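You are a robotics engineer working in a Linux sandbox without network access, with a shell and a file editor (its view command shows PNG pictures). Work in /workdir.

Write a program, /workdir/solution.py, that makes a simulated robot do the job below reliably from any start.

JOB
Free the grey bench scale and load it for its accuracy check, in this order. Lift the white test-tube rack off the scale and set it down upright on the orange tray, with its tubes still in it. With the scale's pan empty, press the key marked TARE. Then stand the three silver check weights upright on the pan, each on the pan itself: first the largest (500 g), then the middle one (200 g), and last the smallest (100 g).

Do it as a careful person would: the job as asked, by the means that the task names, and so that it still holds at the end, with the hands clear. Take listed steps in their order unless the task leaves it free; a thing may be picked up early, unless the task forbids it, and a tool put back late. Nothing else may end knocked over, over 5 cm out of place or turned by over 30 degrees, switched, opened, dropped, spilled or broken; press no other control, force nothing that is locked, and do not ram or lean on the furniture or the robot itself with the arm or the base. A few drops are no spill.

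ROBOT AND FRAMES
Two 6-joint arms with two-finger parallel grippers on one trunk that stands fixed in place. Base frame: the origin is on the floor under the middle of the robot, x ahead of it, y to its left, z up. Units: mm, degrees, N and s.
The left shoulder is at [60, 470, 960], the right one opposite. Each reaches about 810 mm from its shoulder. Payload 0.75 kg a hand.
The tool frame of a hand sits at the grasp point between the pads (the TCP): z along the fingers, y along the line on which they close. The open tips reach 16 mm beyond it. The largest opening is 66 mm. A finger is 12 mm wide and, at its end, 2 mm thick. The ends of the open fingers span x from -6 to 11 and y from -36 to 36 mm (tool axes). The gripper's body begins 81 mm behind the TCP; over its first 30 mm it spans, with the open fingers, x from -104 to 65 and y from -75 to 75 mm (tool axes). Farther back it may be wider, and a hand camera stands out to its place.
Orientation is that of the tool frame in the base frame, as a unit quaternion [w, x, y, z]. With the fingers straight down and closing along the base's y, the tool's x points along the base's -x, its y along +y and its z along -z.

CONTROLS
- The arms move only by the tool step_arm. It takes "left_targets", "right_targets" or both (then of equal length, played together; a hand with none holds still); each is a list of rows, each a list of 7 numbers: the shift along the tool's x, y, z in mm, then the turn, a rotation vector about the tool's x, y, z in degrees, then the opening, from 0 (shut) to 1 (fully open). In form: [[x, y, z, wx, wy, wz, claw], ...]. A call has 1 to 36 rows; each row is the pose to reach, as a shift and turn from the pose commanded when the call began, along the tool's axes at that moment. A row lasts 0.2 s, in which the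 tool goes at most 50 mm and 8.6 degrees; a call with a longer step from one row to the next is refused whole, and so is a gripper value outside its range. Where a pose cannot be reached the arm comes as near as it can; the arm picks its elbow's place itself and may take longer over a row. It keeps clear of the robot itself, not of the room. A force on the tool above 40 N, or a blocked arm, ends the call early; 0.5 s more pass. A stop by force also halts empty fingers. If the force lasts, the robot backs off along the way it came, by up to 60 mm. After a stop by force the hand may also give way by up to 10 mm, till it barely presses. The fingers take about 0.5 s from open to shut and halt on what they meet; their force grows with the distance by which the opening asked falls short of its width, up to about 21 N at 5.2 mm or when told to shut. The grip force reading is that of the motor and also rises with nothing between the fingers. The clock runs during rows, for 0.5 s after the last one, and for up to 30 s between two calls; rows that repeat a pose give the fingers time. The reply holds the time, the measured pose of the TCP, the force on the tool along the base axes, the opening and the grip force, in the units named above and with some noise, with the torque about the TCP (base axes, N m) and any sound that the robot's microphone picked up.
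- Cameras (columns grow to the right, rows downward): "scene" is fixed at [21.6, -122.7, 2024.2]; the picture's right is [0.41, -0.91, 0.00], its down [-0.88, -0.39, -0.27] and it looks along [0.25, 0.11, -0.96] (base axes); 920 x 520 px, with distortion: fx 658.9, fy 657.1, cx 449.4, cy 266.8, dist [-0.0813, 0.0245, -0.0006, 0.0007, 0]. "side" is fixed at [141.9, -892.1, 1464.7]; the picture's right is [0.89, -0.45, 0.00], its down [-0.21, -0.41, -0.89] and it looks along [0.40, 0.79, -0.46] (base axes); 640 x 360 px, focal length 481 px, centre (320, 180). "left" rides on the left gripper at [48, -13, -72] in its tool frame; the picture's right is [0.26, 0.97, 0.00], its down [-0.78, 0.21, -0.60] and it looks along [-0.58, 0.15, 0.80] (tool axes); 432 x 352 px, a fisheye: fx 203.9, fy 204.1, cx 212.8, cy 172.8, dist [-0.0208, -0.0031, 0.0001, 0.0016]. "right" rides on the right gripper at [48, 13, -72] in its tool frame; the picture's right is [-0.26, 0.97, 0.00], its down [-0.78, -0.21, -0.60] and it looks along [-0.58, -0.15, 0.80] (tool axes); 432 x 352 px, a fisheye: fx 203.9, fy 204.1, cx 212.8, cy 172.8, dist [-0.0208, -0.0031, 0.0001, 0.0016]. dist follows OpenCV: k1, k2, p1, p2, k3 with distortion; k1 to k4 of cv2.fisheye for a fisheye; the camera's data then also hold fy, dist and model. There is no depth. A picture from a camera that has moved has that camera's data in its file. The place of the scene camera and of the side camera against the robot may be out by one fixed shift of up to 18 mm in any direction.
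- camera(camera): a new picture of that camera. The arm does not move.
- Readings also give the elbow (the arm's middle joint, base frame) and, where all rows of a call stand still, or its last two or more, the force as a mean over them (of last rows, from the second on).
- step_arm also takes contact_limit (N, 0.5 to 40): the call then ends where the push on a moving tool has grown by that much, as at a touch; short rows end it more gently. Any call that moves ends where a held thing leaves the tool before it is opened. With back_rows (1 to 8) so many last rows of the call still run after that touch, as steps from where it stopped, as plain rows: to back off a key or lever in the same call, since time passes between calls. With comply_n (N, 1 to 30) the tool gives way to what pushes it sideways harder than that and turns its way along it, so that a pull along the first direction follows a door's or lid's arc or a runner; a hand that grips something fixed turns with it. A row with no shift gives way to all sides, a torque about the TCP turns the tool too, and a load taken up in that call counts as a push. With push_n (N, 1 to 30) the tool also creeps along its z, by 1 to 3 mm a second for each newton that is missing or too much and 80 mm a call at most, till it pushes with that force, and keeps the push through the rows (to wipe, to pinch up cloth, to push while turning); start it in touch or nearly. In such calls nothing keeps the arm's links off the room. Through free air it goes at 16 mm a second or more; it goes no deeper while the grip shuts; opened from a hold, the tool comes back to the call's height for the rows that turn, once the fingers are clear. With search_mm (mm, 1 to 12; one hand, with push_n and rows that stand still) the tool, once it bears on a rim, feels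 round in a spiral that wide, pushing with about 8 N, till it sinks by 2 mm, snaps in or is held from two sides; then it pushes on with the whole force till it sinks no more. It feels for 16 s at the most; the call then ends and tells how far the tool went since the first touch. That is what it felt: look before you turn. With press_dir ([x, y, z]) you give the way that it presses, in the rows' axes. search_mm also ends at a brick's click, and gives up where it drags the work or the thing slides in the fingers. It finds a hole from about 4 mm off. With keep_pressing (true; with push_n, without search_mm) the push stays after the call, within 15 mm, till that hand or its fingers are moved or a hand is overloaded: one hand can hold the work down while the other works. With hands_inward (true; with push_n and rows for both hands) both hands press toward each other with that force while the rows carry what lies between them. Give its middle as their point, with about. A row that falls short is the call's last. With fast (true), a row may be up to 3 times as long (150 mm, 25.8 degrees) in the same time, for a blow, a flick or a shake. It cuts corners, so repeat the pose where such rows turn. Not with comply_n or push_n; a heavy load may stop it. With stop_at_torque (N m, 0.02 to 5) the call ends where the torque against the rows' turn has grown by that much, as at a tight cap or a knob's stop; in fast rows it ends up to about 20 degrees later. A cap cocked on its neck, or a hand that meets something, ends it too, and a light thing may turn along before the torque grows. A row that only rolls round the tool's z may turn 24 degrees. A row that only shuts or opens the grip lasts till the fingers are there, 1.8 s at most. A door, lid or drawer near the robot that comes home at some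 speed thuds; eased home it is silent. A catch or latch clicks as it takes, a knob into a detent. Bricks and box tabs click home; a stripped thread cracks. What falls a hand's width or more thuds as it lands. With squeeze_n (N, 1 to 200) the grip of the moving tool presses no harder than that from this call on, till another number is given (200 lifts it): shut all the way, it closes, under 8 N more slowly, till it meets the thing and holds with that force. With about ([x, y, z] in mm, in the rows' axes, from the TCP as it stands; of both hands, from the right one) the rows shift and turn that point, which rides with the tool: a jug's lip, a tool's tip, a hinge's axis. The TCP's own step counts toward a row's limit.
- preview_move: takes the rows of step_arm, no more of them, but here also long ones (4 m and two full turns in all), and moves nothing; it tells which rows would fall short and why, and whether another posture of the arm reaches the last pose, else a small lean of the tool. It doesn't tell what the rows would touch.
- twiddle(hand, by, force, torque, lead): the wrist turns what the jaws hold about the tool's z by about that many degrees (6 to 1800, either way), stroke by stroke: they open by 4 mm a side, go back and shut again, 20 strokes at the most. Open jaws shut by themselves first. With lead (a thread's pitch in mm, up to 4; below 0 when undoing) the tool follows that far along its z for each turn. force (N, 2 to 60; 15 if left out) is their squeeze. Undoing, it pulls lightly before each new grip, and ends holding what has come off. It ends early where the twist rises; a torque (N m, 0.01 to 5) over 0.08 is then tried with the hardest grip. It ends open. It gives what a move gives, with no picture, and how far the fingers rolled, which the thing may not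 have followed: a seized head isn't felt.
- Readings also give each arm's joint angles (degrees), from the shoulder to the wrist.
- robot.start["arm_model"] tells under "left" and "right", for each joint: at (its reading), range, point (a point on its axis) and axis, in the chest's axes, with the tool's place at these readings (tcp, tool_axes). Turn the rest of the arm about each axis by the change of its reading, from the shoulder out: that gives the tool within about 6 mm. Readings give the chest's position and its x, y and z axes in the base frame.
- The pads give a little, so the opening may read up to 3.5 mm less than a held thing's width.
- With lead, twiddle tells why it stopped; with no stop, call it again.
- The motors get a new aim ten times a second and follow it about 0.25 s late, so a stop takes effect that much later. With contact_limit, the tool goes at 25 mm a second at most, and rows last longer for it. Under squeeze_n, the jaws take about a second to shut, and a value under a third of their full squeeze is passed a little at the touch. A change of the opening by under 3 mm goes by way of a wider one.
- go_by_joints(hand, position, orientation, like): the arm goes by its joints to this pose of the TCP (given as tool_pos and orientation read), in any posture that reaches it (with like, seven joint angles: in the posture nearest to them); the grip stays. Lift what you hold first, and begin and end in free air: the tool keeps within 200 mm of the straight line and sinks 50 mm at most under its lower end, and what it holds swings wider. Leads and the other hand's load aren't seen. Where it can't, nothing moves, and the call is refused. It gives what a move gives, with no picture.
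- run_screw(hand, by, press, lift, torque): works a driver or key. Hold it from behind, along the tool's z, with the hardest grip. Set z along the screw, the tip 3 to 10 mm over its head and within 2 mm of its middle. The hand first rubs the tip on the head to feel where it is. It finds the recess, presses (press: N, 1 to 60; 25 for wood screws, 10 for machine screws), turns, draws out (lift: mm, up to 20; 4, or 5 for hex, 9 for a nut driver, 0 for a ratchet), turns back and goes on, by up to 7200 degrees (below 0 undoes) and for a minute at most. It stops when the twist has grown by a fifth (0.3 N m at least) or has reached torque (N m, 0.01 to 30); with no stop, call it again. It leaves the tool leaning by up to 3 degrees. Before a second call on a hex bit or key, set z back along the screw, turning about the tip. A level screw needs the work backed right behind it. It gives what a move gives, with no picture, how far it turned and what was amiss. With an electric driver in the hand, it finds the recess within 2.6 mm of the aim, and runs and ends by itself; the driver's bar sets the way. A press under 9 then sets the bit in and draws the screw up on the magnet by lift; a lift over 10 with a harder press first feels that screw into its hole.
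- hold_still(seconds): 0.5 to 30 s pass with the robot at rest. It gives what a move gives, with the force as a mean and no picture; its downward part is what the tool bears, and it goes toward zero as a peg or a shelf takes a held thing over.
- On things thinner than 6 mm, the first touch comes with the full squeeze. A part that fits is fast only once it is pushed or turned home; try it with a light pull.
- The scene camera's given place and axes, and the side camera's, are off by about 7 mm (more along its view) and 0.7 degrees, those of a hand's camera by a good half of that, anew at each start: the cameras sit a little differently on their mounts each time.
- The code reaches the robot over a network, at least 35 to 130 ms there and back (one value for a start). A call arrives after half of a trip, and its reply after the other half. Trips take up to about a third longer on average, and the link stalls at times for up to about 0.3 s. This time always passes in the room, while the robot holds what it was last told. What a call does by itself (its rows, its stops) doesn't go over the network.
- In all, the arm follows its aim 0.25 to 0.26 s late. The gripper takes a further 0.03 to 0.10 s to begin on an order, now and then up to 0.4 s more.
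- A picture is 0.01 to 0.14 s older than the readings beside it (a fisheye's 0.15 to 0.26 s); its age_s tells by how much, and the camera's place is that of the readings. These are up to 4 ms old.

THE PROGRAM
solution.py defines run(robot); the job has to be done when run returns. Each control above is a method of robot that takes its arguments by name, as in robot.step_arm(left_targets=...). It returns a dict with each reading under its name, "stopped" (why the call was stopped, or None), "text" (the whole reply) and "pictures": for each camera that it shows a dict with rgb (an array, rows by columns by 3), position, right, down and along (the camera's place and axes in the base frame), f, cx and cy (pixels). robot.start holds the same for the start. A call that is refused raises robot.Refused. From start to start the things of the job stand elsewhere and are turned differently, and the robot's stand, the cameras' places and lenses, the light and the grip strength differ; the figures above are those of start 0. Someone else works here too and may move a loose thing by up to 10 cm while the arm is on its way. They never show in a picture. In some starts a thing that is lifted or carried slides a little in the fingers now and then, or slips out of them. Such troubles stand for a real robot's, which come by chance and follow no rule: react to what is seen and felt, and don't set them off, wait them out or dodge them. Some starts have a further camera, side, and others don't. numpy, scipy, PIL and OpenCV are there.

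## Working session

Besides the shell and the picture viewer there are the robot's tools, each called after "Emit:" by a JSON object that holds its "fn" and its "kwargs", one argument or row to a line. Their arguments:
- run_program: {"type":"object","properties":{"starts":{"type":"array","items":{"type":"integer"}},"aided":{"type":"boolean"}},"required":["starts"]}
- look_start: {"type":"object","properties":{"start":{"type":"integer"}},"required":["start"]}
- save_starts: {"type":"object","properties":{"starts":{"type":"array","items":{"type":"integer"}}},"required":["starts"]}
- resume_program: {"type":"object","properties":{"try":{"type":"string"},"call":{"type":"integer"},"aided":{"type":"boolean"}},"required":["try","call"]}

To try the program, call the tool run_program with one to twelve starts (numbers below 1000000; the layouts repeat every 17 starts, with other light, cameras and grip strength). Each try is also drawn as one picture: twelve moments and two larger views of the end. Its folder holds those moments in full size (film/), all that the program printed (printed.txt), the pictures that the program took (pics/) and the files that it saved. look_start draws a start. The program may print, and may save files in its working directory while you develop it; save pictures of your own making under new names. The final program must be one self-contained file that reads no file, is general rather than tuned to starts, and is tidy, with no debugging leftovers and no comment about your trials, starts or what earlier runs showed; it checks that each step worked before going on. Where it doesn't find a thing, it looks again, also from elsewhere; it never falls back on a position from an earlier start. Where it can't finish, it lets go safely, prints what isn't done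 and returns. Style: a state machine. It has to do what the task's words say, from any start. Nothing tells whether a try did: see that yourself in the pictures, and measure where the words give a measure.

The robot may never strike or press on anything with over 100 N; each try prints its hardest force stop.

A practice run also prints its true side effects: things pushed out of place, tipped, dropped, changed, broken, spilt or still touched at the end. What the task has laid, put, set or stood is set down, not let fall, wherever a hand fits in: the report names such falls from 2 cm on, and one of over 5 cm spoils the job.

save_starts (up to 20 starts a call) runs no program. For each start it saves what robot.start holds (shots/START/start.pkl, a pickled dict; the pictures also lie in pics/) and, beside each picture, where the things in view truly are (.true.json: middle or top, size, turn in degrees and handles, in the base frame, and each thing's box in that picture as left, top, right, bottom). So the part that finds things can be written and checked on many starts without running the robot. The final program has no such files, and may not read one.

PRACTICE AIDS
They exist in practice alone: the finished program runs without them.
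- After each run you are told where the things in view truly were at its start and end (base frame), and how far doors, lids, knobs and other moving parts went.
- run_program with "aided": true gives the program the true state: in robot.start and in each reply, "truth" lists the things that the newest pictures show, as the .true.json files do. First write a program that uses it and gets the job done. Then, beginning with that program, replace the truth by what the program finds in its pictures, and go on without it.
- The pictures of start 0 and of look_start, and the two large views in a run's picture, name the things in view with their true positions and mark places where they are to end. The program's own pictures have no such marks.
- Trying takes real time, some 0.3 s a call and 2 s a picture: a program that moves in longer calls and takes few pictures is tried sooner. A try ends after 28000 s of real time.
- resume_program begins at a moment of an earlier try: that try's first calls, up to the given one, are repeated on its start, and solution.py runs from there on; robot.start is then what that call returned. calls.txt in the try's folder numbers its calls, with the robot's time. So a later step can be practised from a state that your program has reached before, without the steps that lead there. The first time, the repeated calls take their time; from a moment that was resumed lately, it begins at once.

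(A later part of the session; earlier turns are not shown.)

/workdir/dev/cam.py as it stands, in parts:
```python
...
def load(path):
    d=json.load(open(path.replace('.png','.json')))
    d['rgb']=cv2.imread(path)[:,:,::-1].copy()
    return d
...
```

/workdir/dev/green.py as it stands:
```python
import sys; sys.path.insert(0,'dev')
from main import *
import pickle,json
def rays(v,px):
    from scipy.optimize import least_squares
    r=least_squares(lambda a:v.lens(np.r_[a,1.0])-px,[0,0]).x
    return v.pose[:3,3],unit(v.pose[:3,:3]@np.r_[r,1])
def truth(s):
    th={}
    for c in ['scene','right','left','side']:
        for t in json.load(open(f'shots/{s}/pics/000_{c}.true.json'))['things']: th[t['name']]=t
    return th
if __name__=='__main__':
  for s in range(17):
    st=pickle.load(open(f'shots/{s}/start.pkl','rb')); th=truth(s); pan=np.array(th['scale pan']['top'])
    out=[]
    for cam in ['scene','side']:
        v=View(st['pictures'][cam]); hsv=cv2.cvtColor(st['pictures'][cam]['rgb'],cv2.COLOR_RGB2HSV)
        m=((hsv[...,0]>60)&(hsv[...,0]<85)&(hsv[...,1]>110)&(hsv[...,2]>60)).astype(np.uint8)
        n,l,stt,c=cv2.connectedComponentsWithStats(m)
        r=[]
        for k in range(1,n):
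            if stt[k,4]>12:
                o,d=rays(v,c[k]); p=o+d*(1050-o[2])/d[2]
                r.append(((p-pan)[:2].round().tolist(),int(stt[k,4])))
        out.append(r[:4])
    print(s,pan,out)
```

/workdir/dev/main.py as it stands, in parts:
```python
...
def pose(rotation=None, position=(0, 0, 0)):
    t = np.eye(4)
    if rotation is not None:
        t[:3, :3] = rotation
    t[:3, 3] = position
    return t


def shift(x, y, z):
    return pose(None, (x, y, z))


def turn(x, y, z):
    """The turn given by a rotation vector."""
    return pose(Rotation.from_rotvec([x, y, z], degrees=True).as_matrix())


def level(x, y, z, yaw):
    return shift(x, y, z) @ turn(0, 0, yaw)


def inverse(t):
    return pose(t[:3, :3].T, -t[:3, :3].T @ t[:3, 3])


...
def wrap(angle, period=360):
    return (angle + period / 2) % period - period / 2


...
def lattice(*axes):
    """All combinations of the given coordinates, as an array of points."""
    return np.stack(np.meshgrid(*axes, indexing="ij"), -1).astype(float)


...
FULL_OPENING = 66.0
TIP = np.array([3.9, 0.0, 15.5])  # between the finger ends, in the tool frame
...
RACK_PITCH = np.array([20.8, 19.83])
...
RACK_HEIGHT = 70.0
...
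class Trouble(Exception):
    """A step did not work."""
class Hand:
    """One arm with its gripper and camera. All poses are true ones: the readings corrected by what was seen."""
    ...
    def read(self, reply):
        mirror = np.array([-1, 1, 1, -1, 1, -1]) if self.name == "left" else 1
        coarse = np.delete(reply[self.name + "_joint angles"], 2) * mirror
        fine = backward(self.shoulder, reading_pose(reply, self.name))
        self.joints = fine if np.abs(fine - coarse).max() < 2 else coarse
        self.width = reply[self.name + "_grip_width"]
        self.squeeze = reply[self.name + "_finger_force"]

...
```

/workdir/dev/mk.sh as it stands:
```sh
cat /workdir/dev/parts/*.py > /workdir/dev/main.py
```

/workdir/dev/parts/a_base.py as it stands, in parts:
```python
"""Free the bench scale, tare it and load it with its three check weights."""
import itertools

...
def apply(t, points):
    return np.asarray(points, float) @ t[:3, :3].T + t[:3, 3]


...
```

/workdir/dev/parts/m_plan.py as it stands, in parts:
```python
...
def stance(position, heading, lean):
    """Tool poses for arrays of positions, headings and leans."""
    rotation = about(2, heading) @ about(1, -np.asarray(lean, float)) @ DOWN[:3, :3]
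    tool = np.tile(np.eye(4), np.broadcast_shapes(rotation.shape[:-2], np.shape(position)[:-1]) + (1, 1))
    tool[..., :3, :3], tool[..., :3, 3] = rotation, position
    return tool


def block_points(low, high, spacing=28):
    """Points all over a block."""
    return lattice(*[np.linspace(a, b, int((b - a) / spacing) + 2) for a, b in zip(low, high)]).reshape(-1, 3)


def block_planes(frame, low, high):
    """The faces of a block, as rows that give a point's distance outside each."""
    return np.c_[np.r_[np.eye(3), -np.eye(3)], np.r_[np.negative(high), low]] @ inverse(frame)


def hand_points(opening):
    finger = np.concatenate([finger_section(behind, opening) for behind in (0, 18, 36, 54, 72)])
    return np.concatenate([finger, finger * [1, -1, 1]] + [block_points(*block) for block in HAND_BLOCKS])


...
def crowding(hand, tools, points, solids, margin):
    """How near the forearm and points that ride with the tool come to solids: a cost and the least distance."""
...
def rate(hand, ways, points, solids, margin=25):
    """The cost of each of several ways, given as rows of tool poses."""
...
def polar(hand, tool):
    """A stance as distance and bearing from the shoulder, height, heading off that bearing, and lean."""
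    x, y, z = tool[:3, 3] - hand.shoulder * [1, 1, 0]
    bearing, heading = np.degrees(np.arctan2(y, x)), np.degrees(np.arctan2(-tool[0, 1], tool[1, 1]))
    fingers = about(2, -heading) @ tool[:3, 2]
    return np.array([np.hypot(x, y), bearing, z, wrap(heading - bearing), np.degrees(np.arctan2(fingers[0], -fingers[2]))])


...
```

View /workdir/dev/b.png

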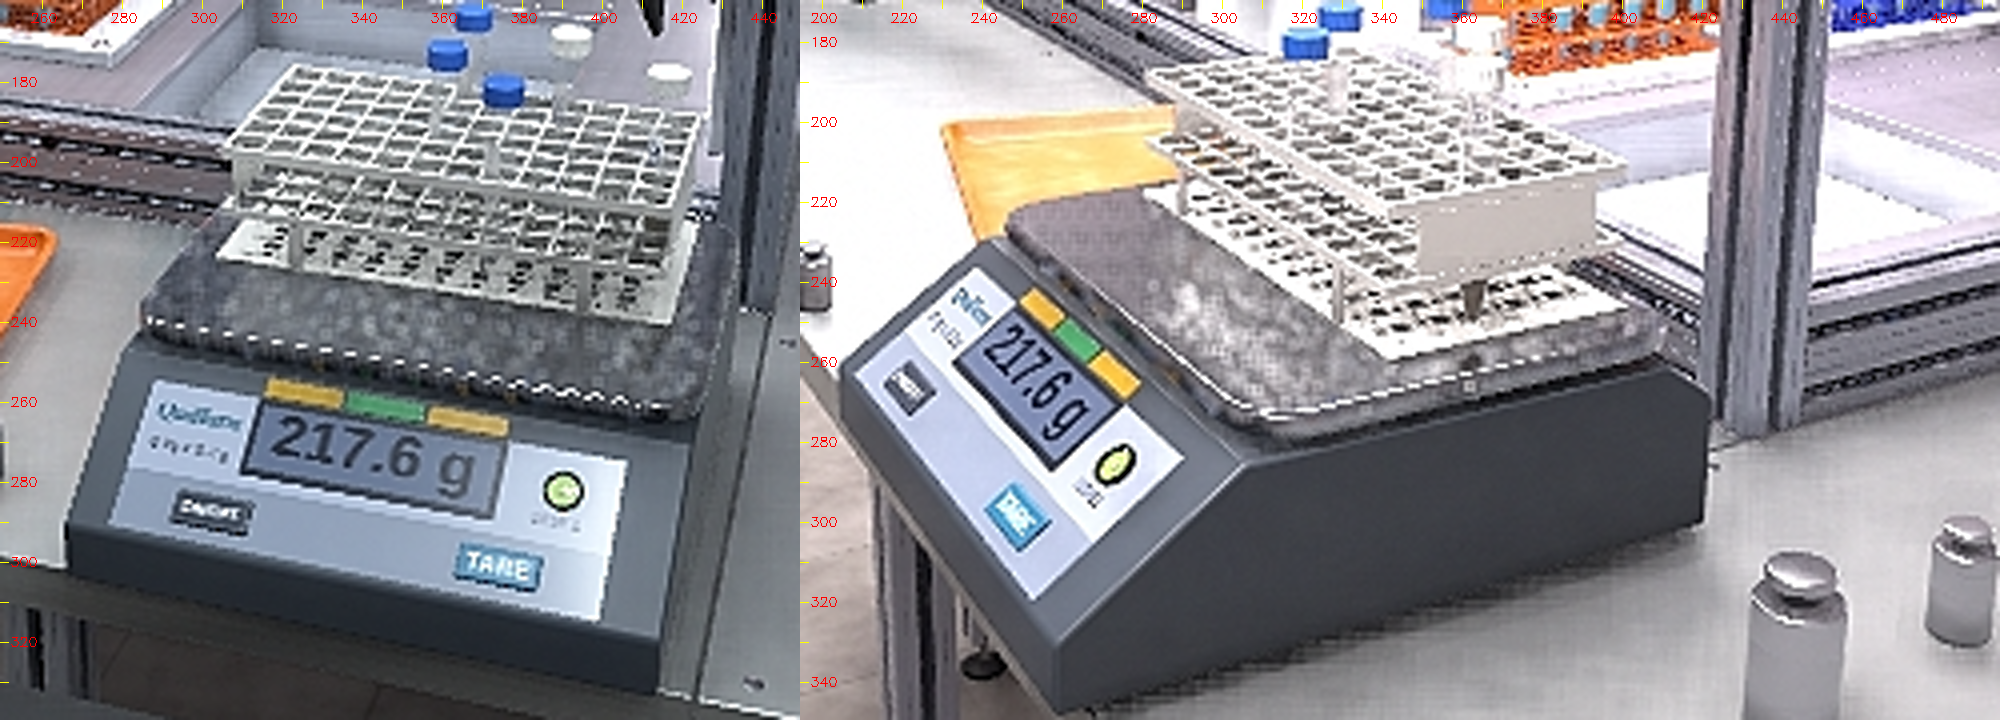

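```bash
cd /workdir; cat > dev/parts/n_room.py <<'E'


# ---------------------------------------------------------------- what is known of the bench

BENCH = 850.0
BENCH_DEPTH = 392.0
PAN_TOP = 961.0
PAN_HALF = np.array([105.0, 140.0])
TRAY_HALF = np.array([103.5, 154.5])
TRAY_RIM = 869.0
TRAY_FLOOR = 853.0
KEY = shift(-181, -69, -57) @ turn(0, -35, 0)  # the face of the TARE key in the frame of the pan
RACK_BLOCK = (-64, -125, -RACK_HEIGHT), (64, 125, 0)
WEIGHTS = {"large": (37.0, 69.0), "middle": (27.0, 51.0), "small": (21.0, 40.0)}  # diameter and height


def weight_block(size):
    diameter, height = WEIGHTS[size]
    return (-diameter / 2, -diameter / 2, 0), (diameter / 2, diameter / 2, height)


class Room:
    """The poses of the things, as last seen."""

    def __init__(self):
        self.pan = self.tray = self.rack = None
        self.weights = {}
        self.front = None  # x of the bench's front edge

    def solids(self, without=()):
        """Everything that a hand has to keep off, as convex solids."""
        back = shift(self.front + BENCH_DEPTH, 0, BENCH)
        slope = block_planes(self.pan @ KEY, (0, 0, 0), (0, 0, 0))[2]
        named = {"bench": block_planes(shift(0, 0, BENCH), (0, 0, 0), (0, 0, 0))[2:3],
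                 "frame": block_planes(back, (0, 0, 0), (0, 0, 0))[3:4],
                 "switch box": block_planes(back, (-30, -2000, 250), (50, 2000, 342)),
                 "scale": np.vstack([block_planes(self.pan, (-200, -147, -150), (122, 147, -14)), slope]),
                 "pan": block_planes(self.pan, (*-PAN_HALF, -30), (*PAN_HALF, 0)),
                 "tray": block_planes(self.tray, (*-TRAY_HALF, -50), (*TRAY_HALF, 0)),
                 "rack": block_planes(self.rack, RACK_BLOCK[0], (64, 125, 55))}
        named.update({size: block_planes(place, *weight_block(size)) for size, place in self.weights.items()})
        return [planes for name, planes in named.items() if name not in without]
E
cat > dev/parts/p_moves.py <<'E'


# ---------------------------------------------------------------- choosing grips

PINCH_OPENING = 54.0
PINCH_DEPTH = 13.0
STANDOFF = 75.0


def pinch(end, facing, lean):
    """The tool in the rack's frame, its tips level with the deck: one outside an end plate, one over the third cell."""
    column = -RACK_PITCH[0] / 2 * np.cos(np.radians(facing))
    return stance([column, end * 99.5, 0], facing, lean) @ shift(*-TIP)


def raised(tools, heights):
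    """Rows of copies of poses at several heights above them."""
    return np.stack([shift(0, 0, height) @ tools for height in heights], -3)


def rate_pinch(hand, room, rack, grip, heights):
    return rate(hand, raised(rack @ grip, heights)[None], hand_points(PINCH_OPENING),
                room.solids(("rack", "switch box")))[0]


def plan_rack(hands, room):
    """The legs of the rack's way to the tray, each a hand, its grip and the pose in which it gives the rack up."""
    beds = [room.tray @ level(0, 0, TRAY_FLOOR + RACK_HEIGHT - TRAY_RIM, yaw) for yaw in (0, 180)]
    grips = {key: pinch(*key) for key in itertools.product((-1, 1), (0, 180), (-10, 0, 7, 14))}
    picks, drops = {}, {}
    for hand, (key, grip) in itertools.product(hands, grips.items()):
        leaning = (key[2] / 10) ** 2
        picks[hand, key] = leaning + rate_pinch(hand, room, room.rack, grip, (0, 30, 60))
        drops[hand, key] = min(((leaning + rate_pinch(hand, room, bed, grip, (0, 40, 80)), bed) for bed in beds),
                               key=lambda drop: drop[0])
    plans = [(picks[who] + drops[who][0], [(who[0], grips[who[1]], drops[who][1])]) for who in picks]
    for x, y, yaw in itertools.product((340, 400), (-40, 0, 40), (0, 180)):
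        meeting = level(x, y, PAN_TOP + RACK_HEIGHT + 22, yaw)
        there = {who: rate_pinch(who[0], room, meeting, grips[who[1]], (0, 60)) for who in picks
                 if np.isfinite(min(picks[who], drops[who][0]))}
        for giver, taker in itertools.product(there, there):
            if giver[0] is not taker[0] and giver[1][0] != taker[1][0]:
                cost = 12 + picks[giver] + there[giver] + there[taker] + drops[taker][0]
                plans.append((cost, [(giver[0], grips[giver[1]], meeting), (taker[0], grips[taker[1]], drops[taker][1])]))
    cost, legs = min(plans, key=lambda plan: plan[0])
    if cost > 1000:
        raise Trouble("the rack or the tray is out of reach")
    return legs


def weight_grip(size, heading, lean):
    """The tool in the frame of a standing weight, its tips a little past the middle of the body."""
    return stance([0, 0, 0.2 * WEIGHTS[size][1] + 13], heading, lean) @ shift(-TIP[0], 0, 6 - TIP[2])


def standing_off(tools):
    """Poses a way back along the fingers, and above the weights."""
    back = tools @ shift(0, 0, -STANDOFF)
    back[..., 2, 3] = np.maximum(back[..., 2, 3], BENCH + 110)
    return back


def approach(tools):
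    """Rows of poses on the way between grips and their standoffs."""
    return np.stack([tools, shift(0, 0, 15) @ tools, tools @ shift(0, 0, -35), standing_off(tools)], -3)


def plan_spot(hand, room, size, lean):
    """The best place on the pan for a weight held at a lean: its cost and the tool pose."""
    spots = lattice([-55, -20, 15], [-85, -45, 0, 45, 85], [0]).reshape(-1, 3)
    grips = weight_grip(size, np.arange(0, 360, 22.5), lean)
    tools = (np.array([room.pan @ shift(*spot) for spot in spots])[:, None] @ grips).reshape(-1, 4, 4)
    points = np.r_[hand_points(FULL_OPENING), [TIP * [1, 0, 0.5]]]
    cost = rate(hand, approach(tools), points, room.solids((size,)), 30).reshape(len(spots), -1)
    wanted = {"large": -45, "middle": 0, "small": 45}[size] * 1.7
    cost += ((spots[:, 0] + 20) ** 2 + (spots[:, 1] - wanted) ** 2)[:, None] / 80 ** 2
    return cost.min(), tools[cost.argmin()]


def plan_weight(hands, room, size):
    """The hand and the tool pose with which a weight is best taken."""
    options = []
    for hand, lean in itertools.product(hands, (-24, -12, 0, 12, 24, 36, 48)):
        tools = room.weights[size] @ weight_grip(size, np.arange(0, 360, 10), lean)
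        cost = rate(hand, approach(tools), hand_points(FULL_OPENING), room.solids((size,))) + ((lean - 12) / 25) ** 2
        options.append((cost.min(), hand, lean, tools[cost.argmin()]))
    best = 1000, None, None
    for cost, hand, lean, tool in sorted(options, key=lambda option: option[0]):
        if cost < best[0]:
            best = min(best, (cost + plan_spot(hand, room, size, lean)[0], hand, tool), key=lambda option: option[0])
    if best[1] is None:
        raise Trouble(f"the {size} weight is out of reach")
    return best[1:]


def plan_key(hands, room):
    """The hand that best presses the TARE key, and its tool in the key's frame as it touches."""
    headings, leans = lattice(np.arange(-60, 61, 15), [0, 12, 24, 35]).reshape(-1, 2).T
    tools = room.pan @ stance(KEY[:3, 3], headings, leans) @ shift(*-TIP)
    ways = np.stack([tools, standing_off(tools)], 1)
    slant = np.degrees(np.arccos(np.clip(-tools[:, :3, 2] @ (room.pan @ KEY)[:3, 2], -1, 1)))
    costs = np.array([rate(hand, ways, hand_points(0)[40:], room.solids()) + (slant / 20) ** 2 for hand in hands])
    if costs.min() > 1000:
        raise Trouble("the TARE key is out of reach")
    which, index = np.unravel_index(costs.argmin(), costs.shape)
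    return hands[which], inverse(room.pan @ KEY) @ tools[index]
E
sh dev/mk.sh; cat > dev/t_plan.py <<'E'
import sys,time; sys.path.insert(0,'/workdir/dev')
from main import *
from green import truth
import pickle
np.set_printoptions(precision=0,suppress=True,linewidth=200)
class R: pass
def room_of(th,front=None):
    r=Room(); r.pan=shift(*th['scale pan']['top']); t=th['orange tray']; r.tray=level(*t['centre'][:2],TRAY_RIM,t['yaw'])
    t=th['test-tube rack']; r.rack=level(*t['centre'][:2],t['foot_top_z'][1],wrap(t['yaw'],180))
    r.weights={s:shift(*th[s+' check weight']['centre'][:2],th[s+' check weight']['foot_top_z'][0]) for s in WEIGHTS}
    r.front=r.pan[0,3]-(262 if r.pan[0,3]==511 else 182)
    return r
if __name__=='__main__':
  for s in map(int,sys.argv[1:]):
    rb=R(); rb.start=pickle.load(open(f'shots/{s}/start.pkl','rb')); room=room_of(truth(s))
    hands=[Hand(rb,n) for n in ('left','right')]
    t0=time.time(); out=[]
    try:
        legs=plan_rack(hands,room)
        out.append(' '.join(f"{h.name[0]}:end{np.sign(g[1,3]):+.0f} {polar(h,r@g)}" for h,g,r in legs)); room.rack=legs[-1][2]
        h,g=plan_key(hands,room); out.append(f"key {h.name[0]} {polar(h,room.pan@KEY@g)[3:]}")
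        for size in WEIGHTS:
            h,t=plan_weight(hands,room,size); lean=polar(h,t)[4]
            c,p=plan_spot(h,room,size,lean); near=crowding(h,approach(t),hand_points(66),room.solids((size,'bench')),25)[1].min()
            room.weights[size]=p@inverse(t)@room.weights[size]
            out.append(f"{size[0]} {h.name[0]} {polar(h,t)[3:]} d{near:.0f} ->{(room.weights[size]-room.pan)[:2,3]}{polar(h,p)[3]:.0f} c{c:.1f}")
    except Trouble as e: out.append(str(e))
    print(s,' | '.join(out),f'{time.time()-t0:.1f}s')
E
python dev/t_plan.py $(seq 0 16)
```

```text
0 r:end-1 [ 459.   54. 1069.  -54.    7.] l:end+1 [406. -31. 939. 112.   7.] | key r [-31.  24.] | l r [ 4. 12.] d44 ->[-20. -85.]-7 c0.7 | m r [-3. 24.] d17 ->[-20.  45.]3 c2.9 | s l [-14.  36.] d12 ->[-55.  85.]11 c5.3 3.1s
1 r:end-1 [ 459.   54. 1069.  -54.    7.] l:end+1 [389. -15. 939.  23.   7.] | key r [-37.  24.] | l r [ 2. 12.] d93 ->[-20. -85.]-10 c0.7 | m r [-15.  48.] d5 ->[-20.  45.]-23 c3.4 | s l [ 8. 36.] d29 ->[-55.  85.]-7 c4.8 3.4s
2 r:end-1 [ 459.   54. 1069.  -54.    7.] l:end+1 [455. -44. 939. 138.   7.] | key r [-30.  24.] | l r [ 3. 12.] d25 ->[-20. -85.]-4 c0.7 | m r [2. 0.] d45 ->[-20.   0.]31 c2.7 | s r [-37.  24.] d19 ->[-55.  85.]-25 c5.4 4.4s
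3 r:end-1 [ 459.   54. 1069.  -54.    7.] l:end+1 [500. -33. 939. -14.   7.] | key r [-24.  12.] | l r [68. 12.] d21 ->[-20. -85.]-11 c0.7 | m r [-5. 12.] d61 ->[-20.  45.]-7 c3.0 | s r [-132.   24.] d24 ->[-55.  85.]-60 c5.7 4.8s
4 r:end-1 [ 459.   54. 1069.  -54.    7.] l:end+1 [506. -45. 938. -35.   0.] | key r [-19.  24.] | l r [77. 12.] d21 ->[-20. -85.]-9 c0.7 | m r [21. 48.] d33 ->[-20.  45.]-3 c2.7 | s r [-122.   24.] d17 ->[-55.  85.]-55 c5.5 2.9s
5 r:end-1 [ 459.   54. 1069.  -54.    7.] l:end+1 [294. -34. 939.  66.   7.] | key r [-66.  24.] | l r [ 3. 12.] d63 ->[-20. -85.]-4 c0.7 | m r [ 4. 12.] d29 ->[-20.  45.]2 c3.0 | s l [27. 36.] d13 ->[-55.  85.]-1 c6.4 4.8s
6 r:end-1 [ 458.   54. 1069.  -54.   14.] l:end+1 [468. -23. 939.  23.   7.] | key r [-33.  24.] | l r [ 9. 12.] d19 ->[-20. -85.]-9 c0.7 | m r [43. 24.] d20 ->[-20.  45.]2 c2.9 | s l [21. 36.] d26 ->[-55.  85.]10 c4.9 2.7s
7 r:end-1 [ 459.   54. 1069.  -54.    7.] l:end+1 [546. -19. 939.   5.   7.] | key r [-17.  24.] | l r [-3. 12.] d44 ->[-20. -85.]4 c0.7 | m r [14. 48.] d26 ->[-20.  45.]-11 c3.0 | s r [-4. 24.] d52 ->[-55.  85.]-62 c5.5 3.0s
8 r:end-1 [ 458.   54. 1069.  -54.   14.] l:end+1 [472. -18. 939.   6.   7.] | key r [-33.  24.] | l r [ 1. 12.] d57 ->[-20. -85.]-9 c0.7 | m r [28. 24.] d20 ->[-20.  45.]2 c2.9 | s l [16. 36.] d29 ->[-55.  85.]10 c4.9 2.7s
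9 r:end-1 [ 458.   54. 1069.  -54.   14.] l:end+1 [512. -22. 939.  25.   7.] | key r [-24.  24.] | l r [-5. 12.] d19 ->[-20. -85.]-3 c0.7 | m r [ 4. 24.] d73 ->[-20.  45.]7 c2.9 | s l [66. 48.] d20 ->[-55.  85.]8 c4.8 2.3s
10 l:end-1 [506.  31. 938. -31.   0.] | key l [24. 24.] | l l [93. 12.] d19 ->[-20. -85.]8 c0.7 | the middle weight is out of reach 1.8s
11 r:end-1 [ 458.   54. 1069.  -54.   14.] l:end+1 [475. -16. 939.  32.   7.] | key r [-33.  24.] | l r [-4. 12.] d46 ->[-20. -85.]-9 c0.7 | m r [-3. 36.] d22 ->[-20.  45.]-21 c3.0 | s l [13. 36.] d60 ->[-55.  85.]10 c4.8 2.5s
12 r:end-1 [ 459.   54. 1069.  -54.    7.] l:end+1 [401. -34. 939.  34.   7.] | key r [-43.  24.] | l r [-1. 12.] d44 ->[-20. -85.]-11 c0.7 | m r [-8. 36.] d20 ->[-20.  45.]-25 c3.1 | s r [-60.  24.] d20 ->[-55.  85.]-99 c5.9 4.4s
13 l:end+1 [496.  21. 939. -21.   7.] | key l [38. 24.] | l l [-1. 36.] d17 ->[-20. -85.]-4 c0.7 | m r [ 2. 48.] d25 ->[-55. -85.]-33 c22.6 | s l [-3. 12.] d43 ->[-20.  85.]3 c5.0 2.3s
14 r:end-1 [ 459.   54. 1069.  -54.    7.] l:end+1 [476. -25. 939.  25.   7.] | key r [-30.  24.] | l r [ 1. 12.] d33 ->[-20. -85.]-7 c0.7 | m r [ 0. 12.] d90 ->[-20.  45.]3 c3.0 | s l [42. 36.] d25 ->[-55.  85.]11 c5.4 2.6s
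15 l:end+1 [474.  19. 939. -12.   7.] | key l [41. 24.] | l l [141.   0.] d17 ->[-55.   0.]-7 c1.8 | m r [-12.  48.] d61 ->[-55. -85.]10 c3.7 | s l [ 4. 12.] d31 ->[15. 85.]-21 c5.2 2.7s
16 r:end-1 [ 459.   54. 1069.  -54.    7.] l:end+1 [472. -14. 939.   8.   7.] | key r [-43.  24.] | l r [-4. 12.] d44 ->[-20. -85.]6 c0.7 | m r [45. 24.] d17 ->[-20.  45.]-5 c3.0 | s l [-5. 24.] d38 ->[-55.  85.]-10 c5.1 3.1s
```

```bash
cd /workdir; python - <<'E'
p='dev/parts/p_moves.py'; s=open(p).read()
a=s.index('def plan_spot'); b=s.index('def plan_key')
s=s[:a]+'''def plan_spot(hand, room, size, lean, reserved):
    """The best place on the pan for a weight held at a lean, off the reserved points: its cost and the tool pose."""
    diameter, height = WEIGHTS[size]
    spots = np.array([room.pan @ shift(*spot) for spot in lattice([-60, -20, 20], np.linspace(-90, 90, 5), [0]).reshape(-1, 3)])
    tools = (spots[:, None] @ weight_grip(size, np.arange(0, 360, 22.5), lean)).reshape(-1, 4, 4)
    points = np.r_[hand_points(diameter + PLAY), block_points((-8, -8, 0), (16, 8, 10))]
    cost = rate(hand, approach(tools), points, room.solids((size, "pan")), 35).reshape(len(spots), -1)
    cost += (np.linalg.norm(spots[:, :2, 3] - room.pan[:2, 3], axis=1)[:, None] / 110) ** 2
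    low = reserved[reserved[:, 2] < PAN_TOP + height + 20]
    if len(low):
        apart = np.linalg.norm(spots[:, None, :2, 3] - low[:, :2], axis=-1).min(1) - diameter / 2
        cost += 200 * np.maximum(1 - apart[:, None] / 40, 0) ** 4
    return cost.min(), tools[cost.argmin()]


def plan_weight(hands, room, size, reserved):
    """The hand that best moves a weight, and the tool poses in which it takes it and sets it down."""
    options = []
    for hand, lean in itertools.product(hands, (-24, -12, 0, 12, 24, 36, 44, 52)):
        tools = room.weights[size] @ weight_grip(size, np.arange(0, 360, 7.5), lean)
        cost = rate(hand, approach(tools), hand_points(WEIGHTS[size][0] + PLAY), room.solids((size,)))
        options.append((cost.min() + ((lean - 12) / 25) ** 2, hand, lean, tools[cost.argmin()]))
    best, plan = 1000, None
    for cost, hand, lean, tool in sorted(options, key=lambda option: option[0]):
        if cost < best:
            more, spot = plan_spot(hand, room, size, lean, reserved)
            if cost + more < best:
                best, plan = cost + more, (hand, tool, spot)
    if plan is None:
        raise Trouble(f"the {size} weight is out of reach")
    return plan


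def reserve(hands, room, sizes):
    """Points over the pan that the hands will need when they bring these later weights."""
    reserved = np.zeros((0, 3))
    for size in reversed(sizes):
        with contextlib.suppress(Trouble, KeyError):
            spot = plan_weight(hands, room, size, reserved)[2]
            reserved = np.concatenate([reserved] + [apply(tool, hand_points(WEIGHTS[size][0] + PLAY))
                                                    for tool in approach(spot)])
    return reserved


'''+s[b:]
s=s.replace('STANDOFF = 75.0\n','STANDOFF = 75.0\nPLAY = 20.0  # how much wider than a weight the fingers open\n')
open(p,'w').write(s)
p='dev/parts/a_base.py'; s=open(p).read(); s=s.replace('import itertools','import contextlib\nimport itertools'); open(p,'w').write(s)
p='dev/t_plan.py'; s=open(p).read()
s=s.replace("for size in WEIGHTS:\n            h,t=plan_weight(hands,room,size); lean=polar(h,t)[4]\n            c,p=plan_spot(h,room,size,lean); near=crowding(h,approach(t),hand_points(66),room.solids((size,'bench')),25)[1].min()",
"for i,size in enumerate(WEIGHTS):\n            h,t,p=plan_weight(hands,room,size,reserve(hands,room,list(WEIGHTS)[i+1:]))\n            near,c=[crowding(h,approach(x),hand_points(WEIGHTS[size][0]+PLAY),room.solids((size,'bench','pan')),25)[1].min() for x in (t,p)]").replace('c{c:.1f}','d{c:.0f}')
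s=s.replace("""' '.join(f"{h.name[0]}:end{np.sign(g[1,3]):+.0f} {polar(h,r@g)}" for h,g,r in legs)""","''")
open(p,'w').write(s)
E
sh dev/mk.sh; python dev/t_plan.py $(seq 0 16)
```

```text
0  | key r [-31.  24.] | l r [ 2. 24.] d46 ->[-60.  90.]-3 d33 | m r [72. 52.] d21 ->[20. 90.]48 d16 | s r [-41.  24.] d21 ->[20.  0.]10 d28 4.5s
1  | key r [-37.  24.] | l r [ 2. 12.] d93 ->[ 20. -90.]-6 d34 | m r [-20.  52.] d4 ->[20. 45.]-20 d30 | s r [-57.  24.] d17 ->[-20.   0.]-19 d28 5.7s
2  | key r [-30.  24.] | l r [-2. 12.] d22 ->[ 20. -90.]-1 d34 | m r [ 2. 12.] d45 ->[20. 45.]7 d30 | s r [-7. 24.] d17 ->[-20.   0.]-14 d27 6.4s
3  | key r [-24.  12.] | l r [61. 12.] d20 ->[ 20. -90.]-9 d34 | m r [ 3. 12.] d59 ->[20. 45.]-4 d30 | s r [-127.   24.] d23 ->[-20.  -0.]-1 d27 6.1s
4  | key r [-19.  24.] | l r [67. 12.] d18 ->[ 20. -90.]-8 d34 | m r [11. 44.] d31 ->[20. 45.]-1 d30 | s r [-117.   24.] d16 ->[-20.   0.]2 d28 3.7s
5  | key r [-66.  24.] | l r [-2. 12.] d60 ->[ 20. -90.]-1 d34 | m r [-0. 12.] d29 ->[20. 45.]5 d30 | s r [-78.  24.] d13 ->[-60.   0.]3 d28 6.1s
6  | key r [-33.  24.] | l r [ 1. 24.] d26 ->[-60.  90.]-4 d33 | m r [36. 24.] d19 ->[20. 45.]27 d19 | s r [-34.  36.] d16 ->[-20.  -0.]5 d27 5.5s
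7  | key r [-17.  24.] | l r [-1. 12.] d44 ->[ 20. -90.]6 d34 | m r [12. 44.] d21 ->[20. 45.]-8 d30 | s r [ 3. 24.] d57 ->[-20.  -0.]-6 d28 4.8s
8  | key r [-33.  24.] | l r [ 1. 24.] d69 ->[-60.  90.]-4 d33 | m r [25. 24.] d19 ->[20. 45.]27 d26 | s r [-7. 44.] d19 ->[-20.   0.]6 d27 4.5s
9  | key r [-24.  24.] | l r [-12.  12.] d22 ->[ 20. -90.]-1 d34 | m r [-3. 24.] d71 ->[20. 45.]10 d30 | s r [-14.  36.] d17 ->[-20.   0.]-11 d27 3.8s
10  | key l [24. 24.] | l l [93. 12.] d21 ->[-60.  90.]4 d34 | m l [52. 52.] d6 ->[-60. -90.]9 d30 | s l [-36.  24.] d20 ->[20. -0.]-4 d27 4.4s
11  | key r [-33.  24.] | l r [ 1. 24.] d59 ->[-60.  90.]-5 d33 | m r [-3. 36.] d22 ->[20. 45.]27 d26 | s r [-42.  36.] d23 ->[-20.  -0.]5 d27 5.0s
12  | key r [-43.  24.] | l r [-1. 12.] d44 ->[-60.  90.]-10 d34 | m r [ 9. 36.] d21 ->[20. 90.]65 d22 | s r [-55.  24.] d18 ->[20.  0.]5 d28 6.0s
13  | key l [38. 24.] | l l [-1. 36.] d17 ->[ 20. -45.]-10 d33 | m r [-1. 44.] d27 ->[-60. -90.]-10 d30 | s l [-0. 12.] d50 ->[-20.  45.]7 d28 3.2s
14  | key r [-30.  24.] | l r [ 1. 24.] d39 ->[20. 45.]6 d33 | m r [ 0. 12.] d90 ->[-20.   0.]7 d26 | s l [19. 36.] d17 ->[-60.  90.]11 d27 3.8s
15  | key l [41. 24.] | l l [114.  12.] d12 ->[ 20. -45.]-8 d34 | m r [ 3. 44.] d75 ->[-60. -90.]10 d30 | s l [ 1. 12.] d32 ->[-20.  45.]8 d28 3.2s
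16  | key r [-43.  24.] | l r [ 1. 24.] d50 ->[20. 45.]-2 d33 | m r [47. 24.] d17 ->[-20. -45.]2 d30 | s l [ 3. 24.] d51 ->[-20.  90.]-13 d28 4.1s
```

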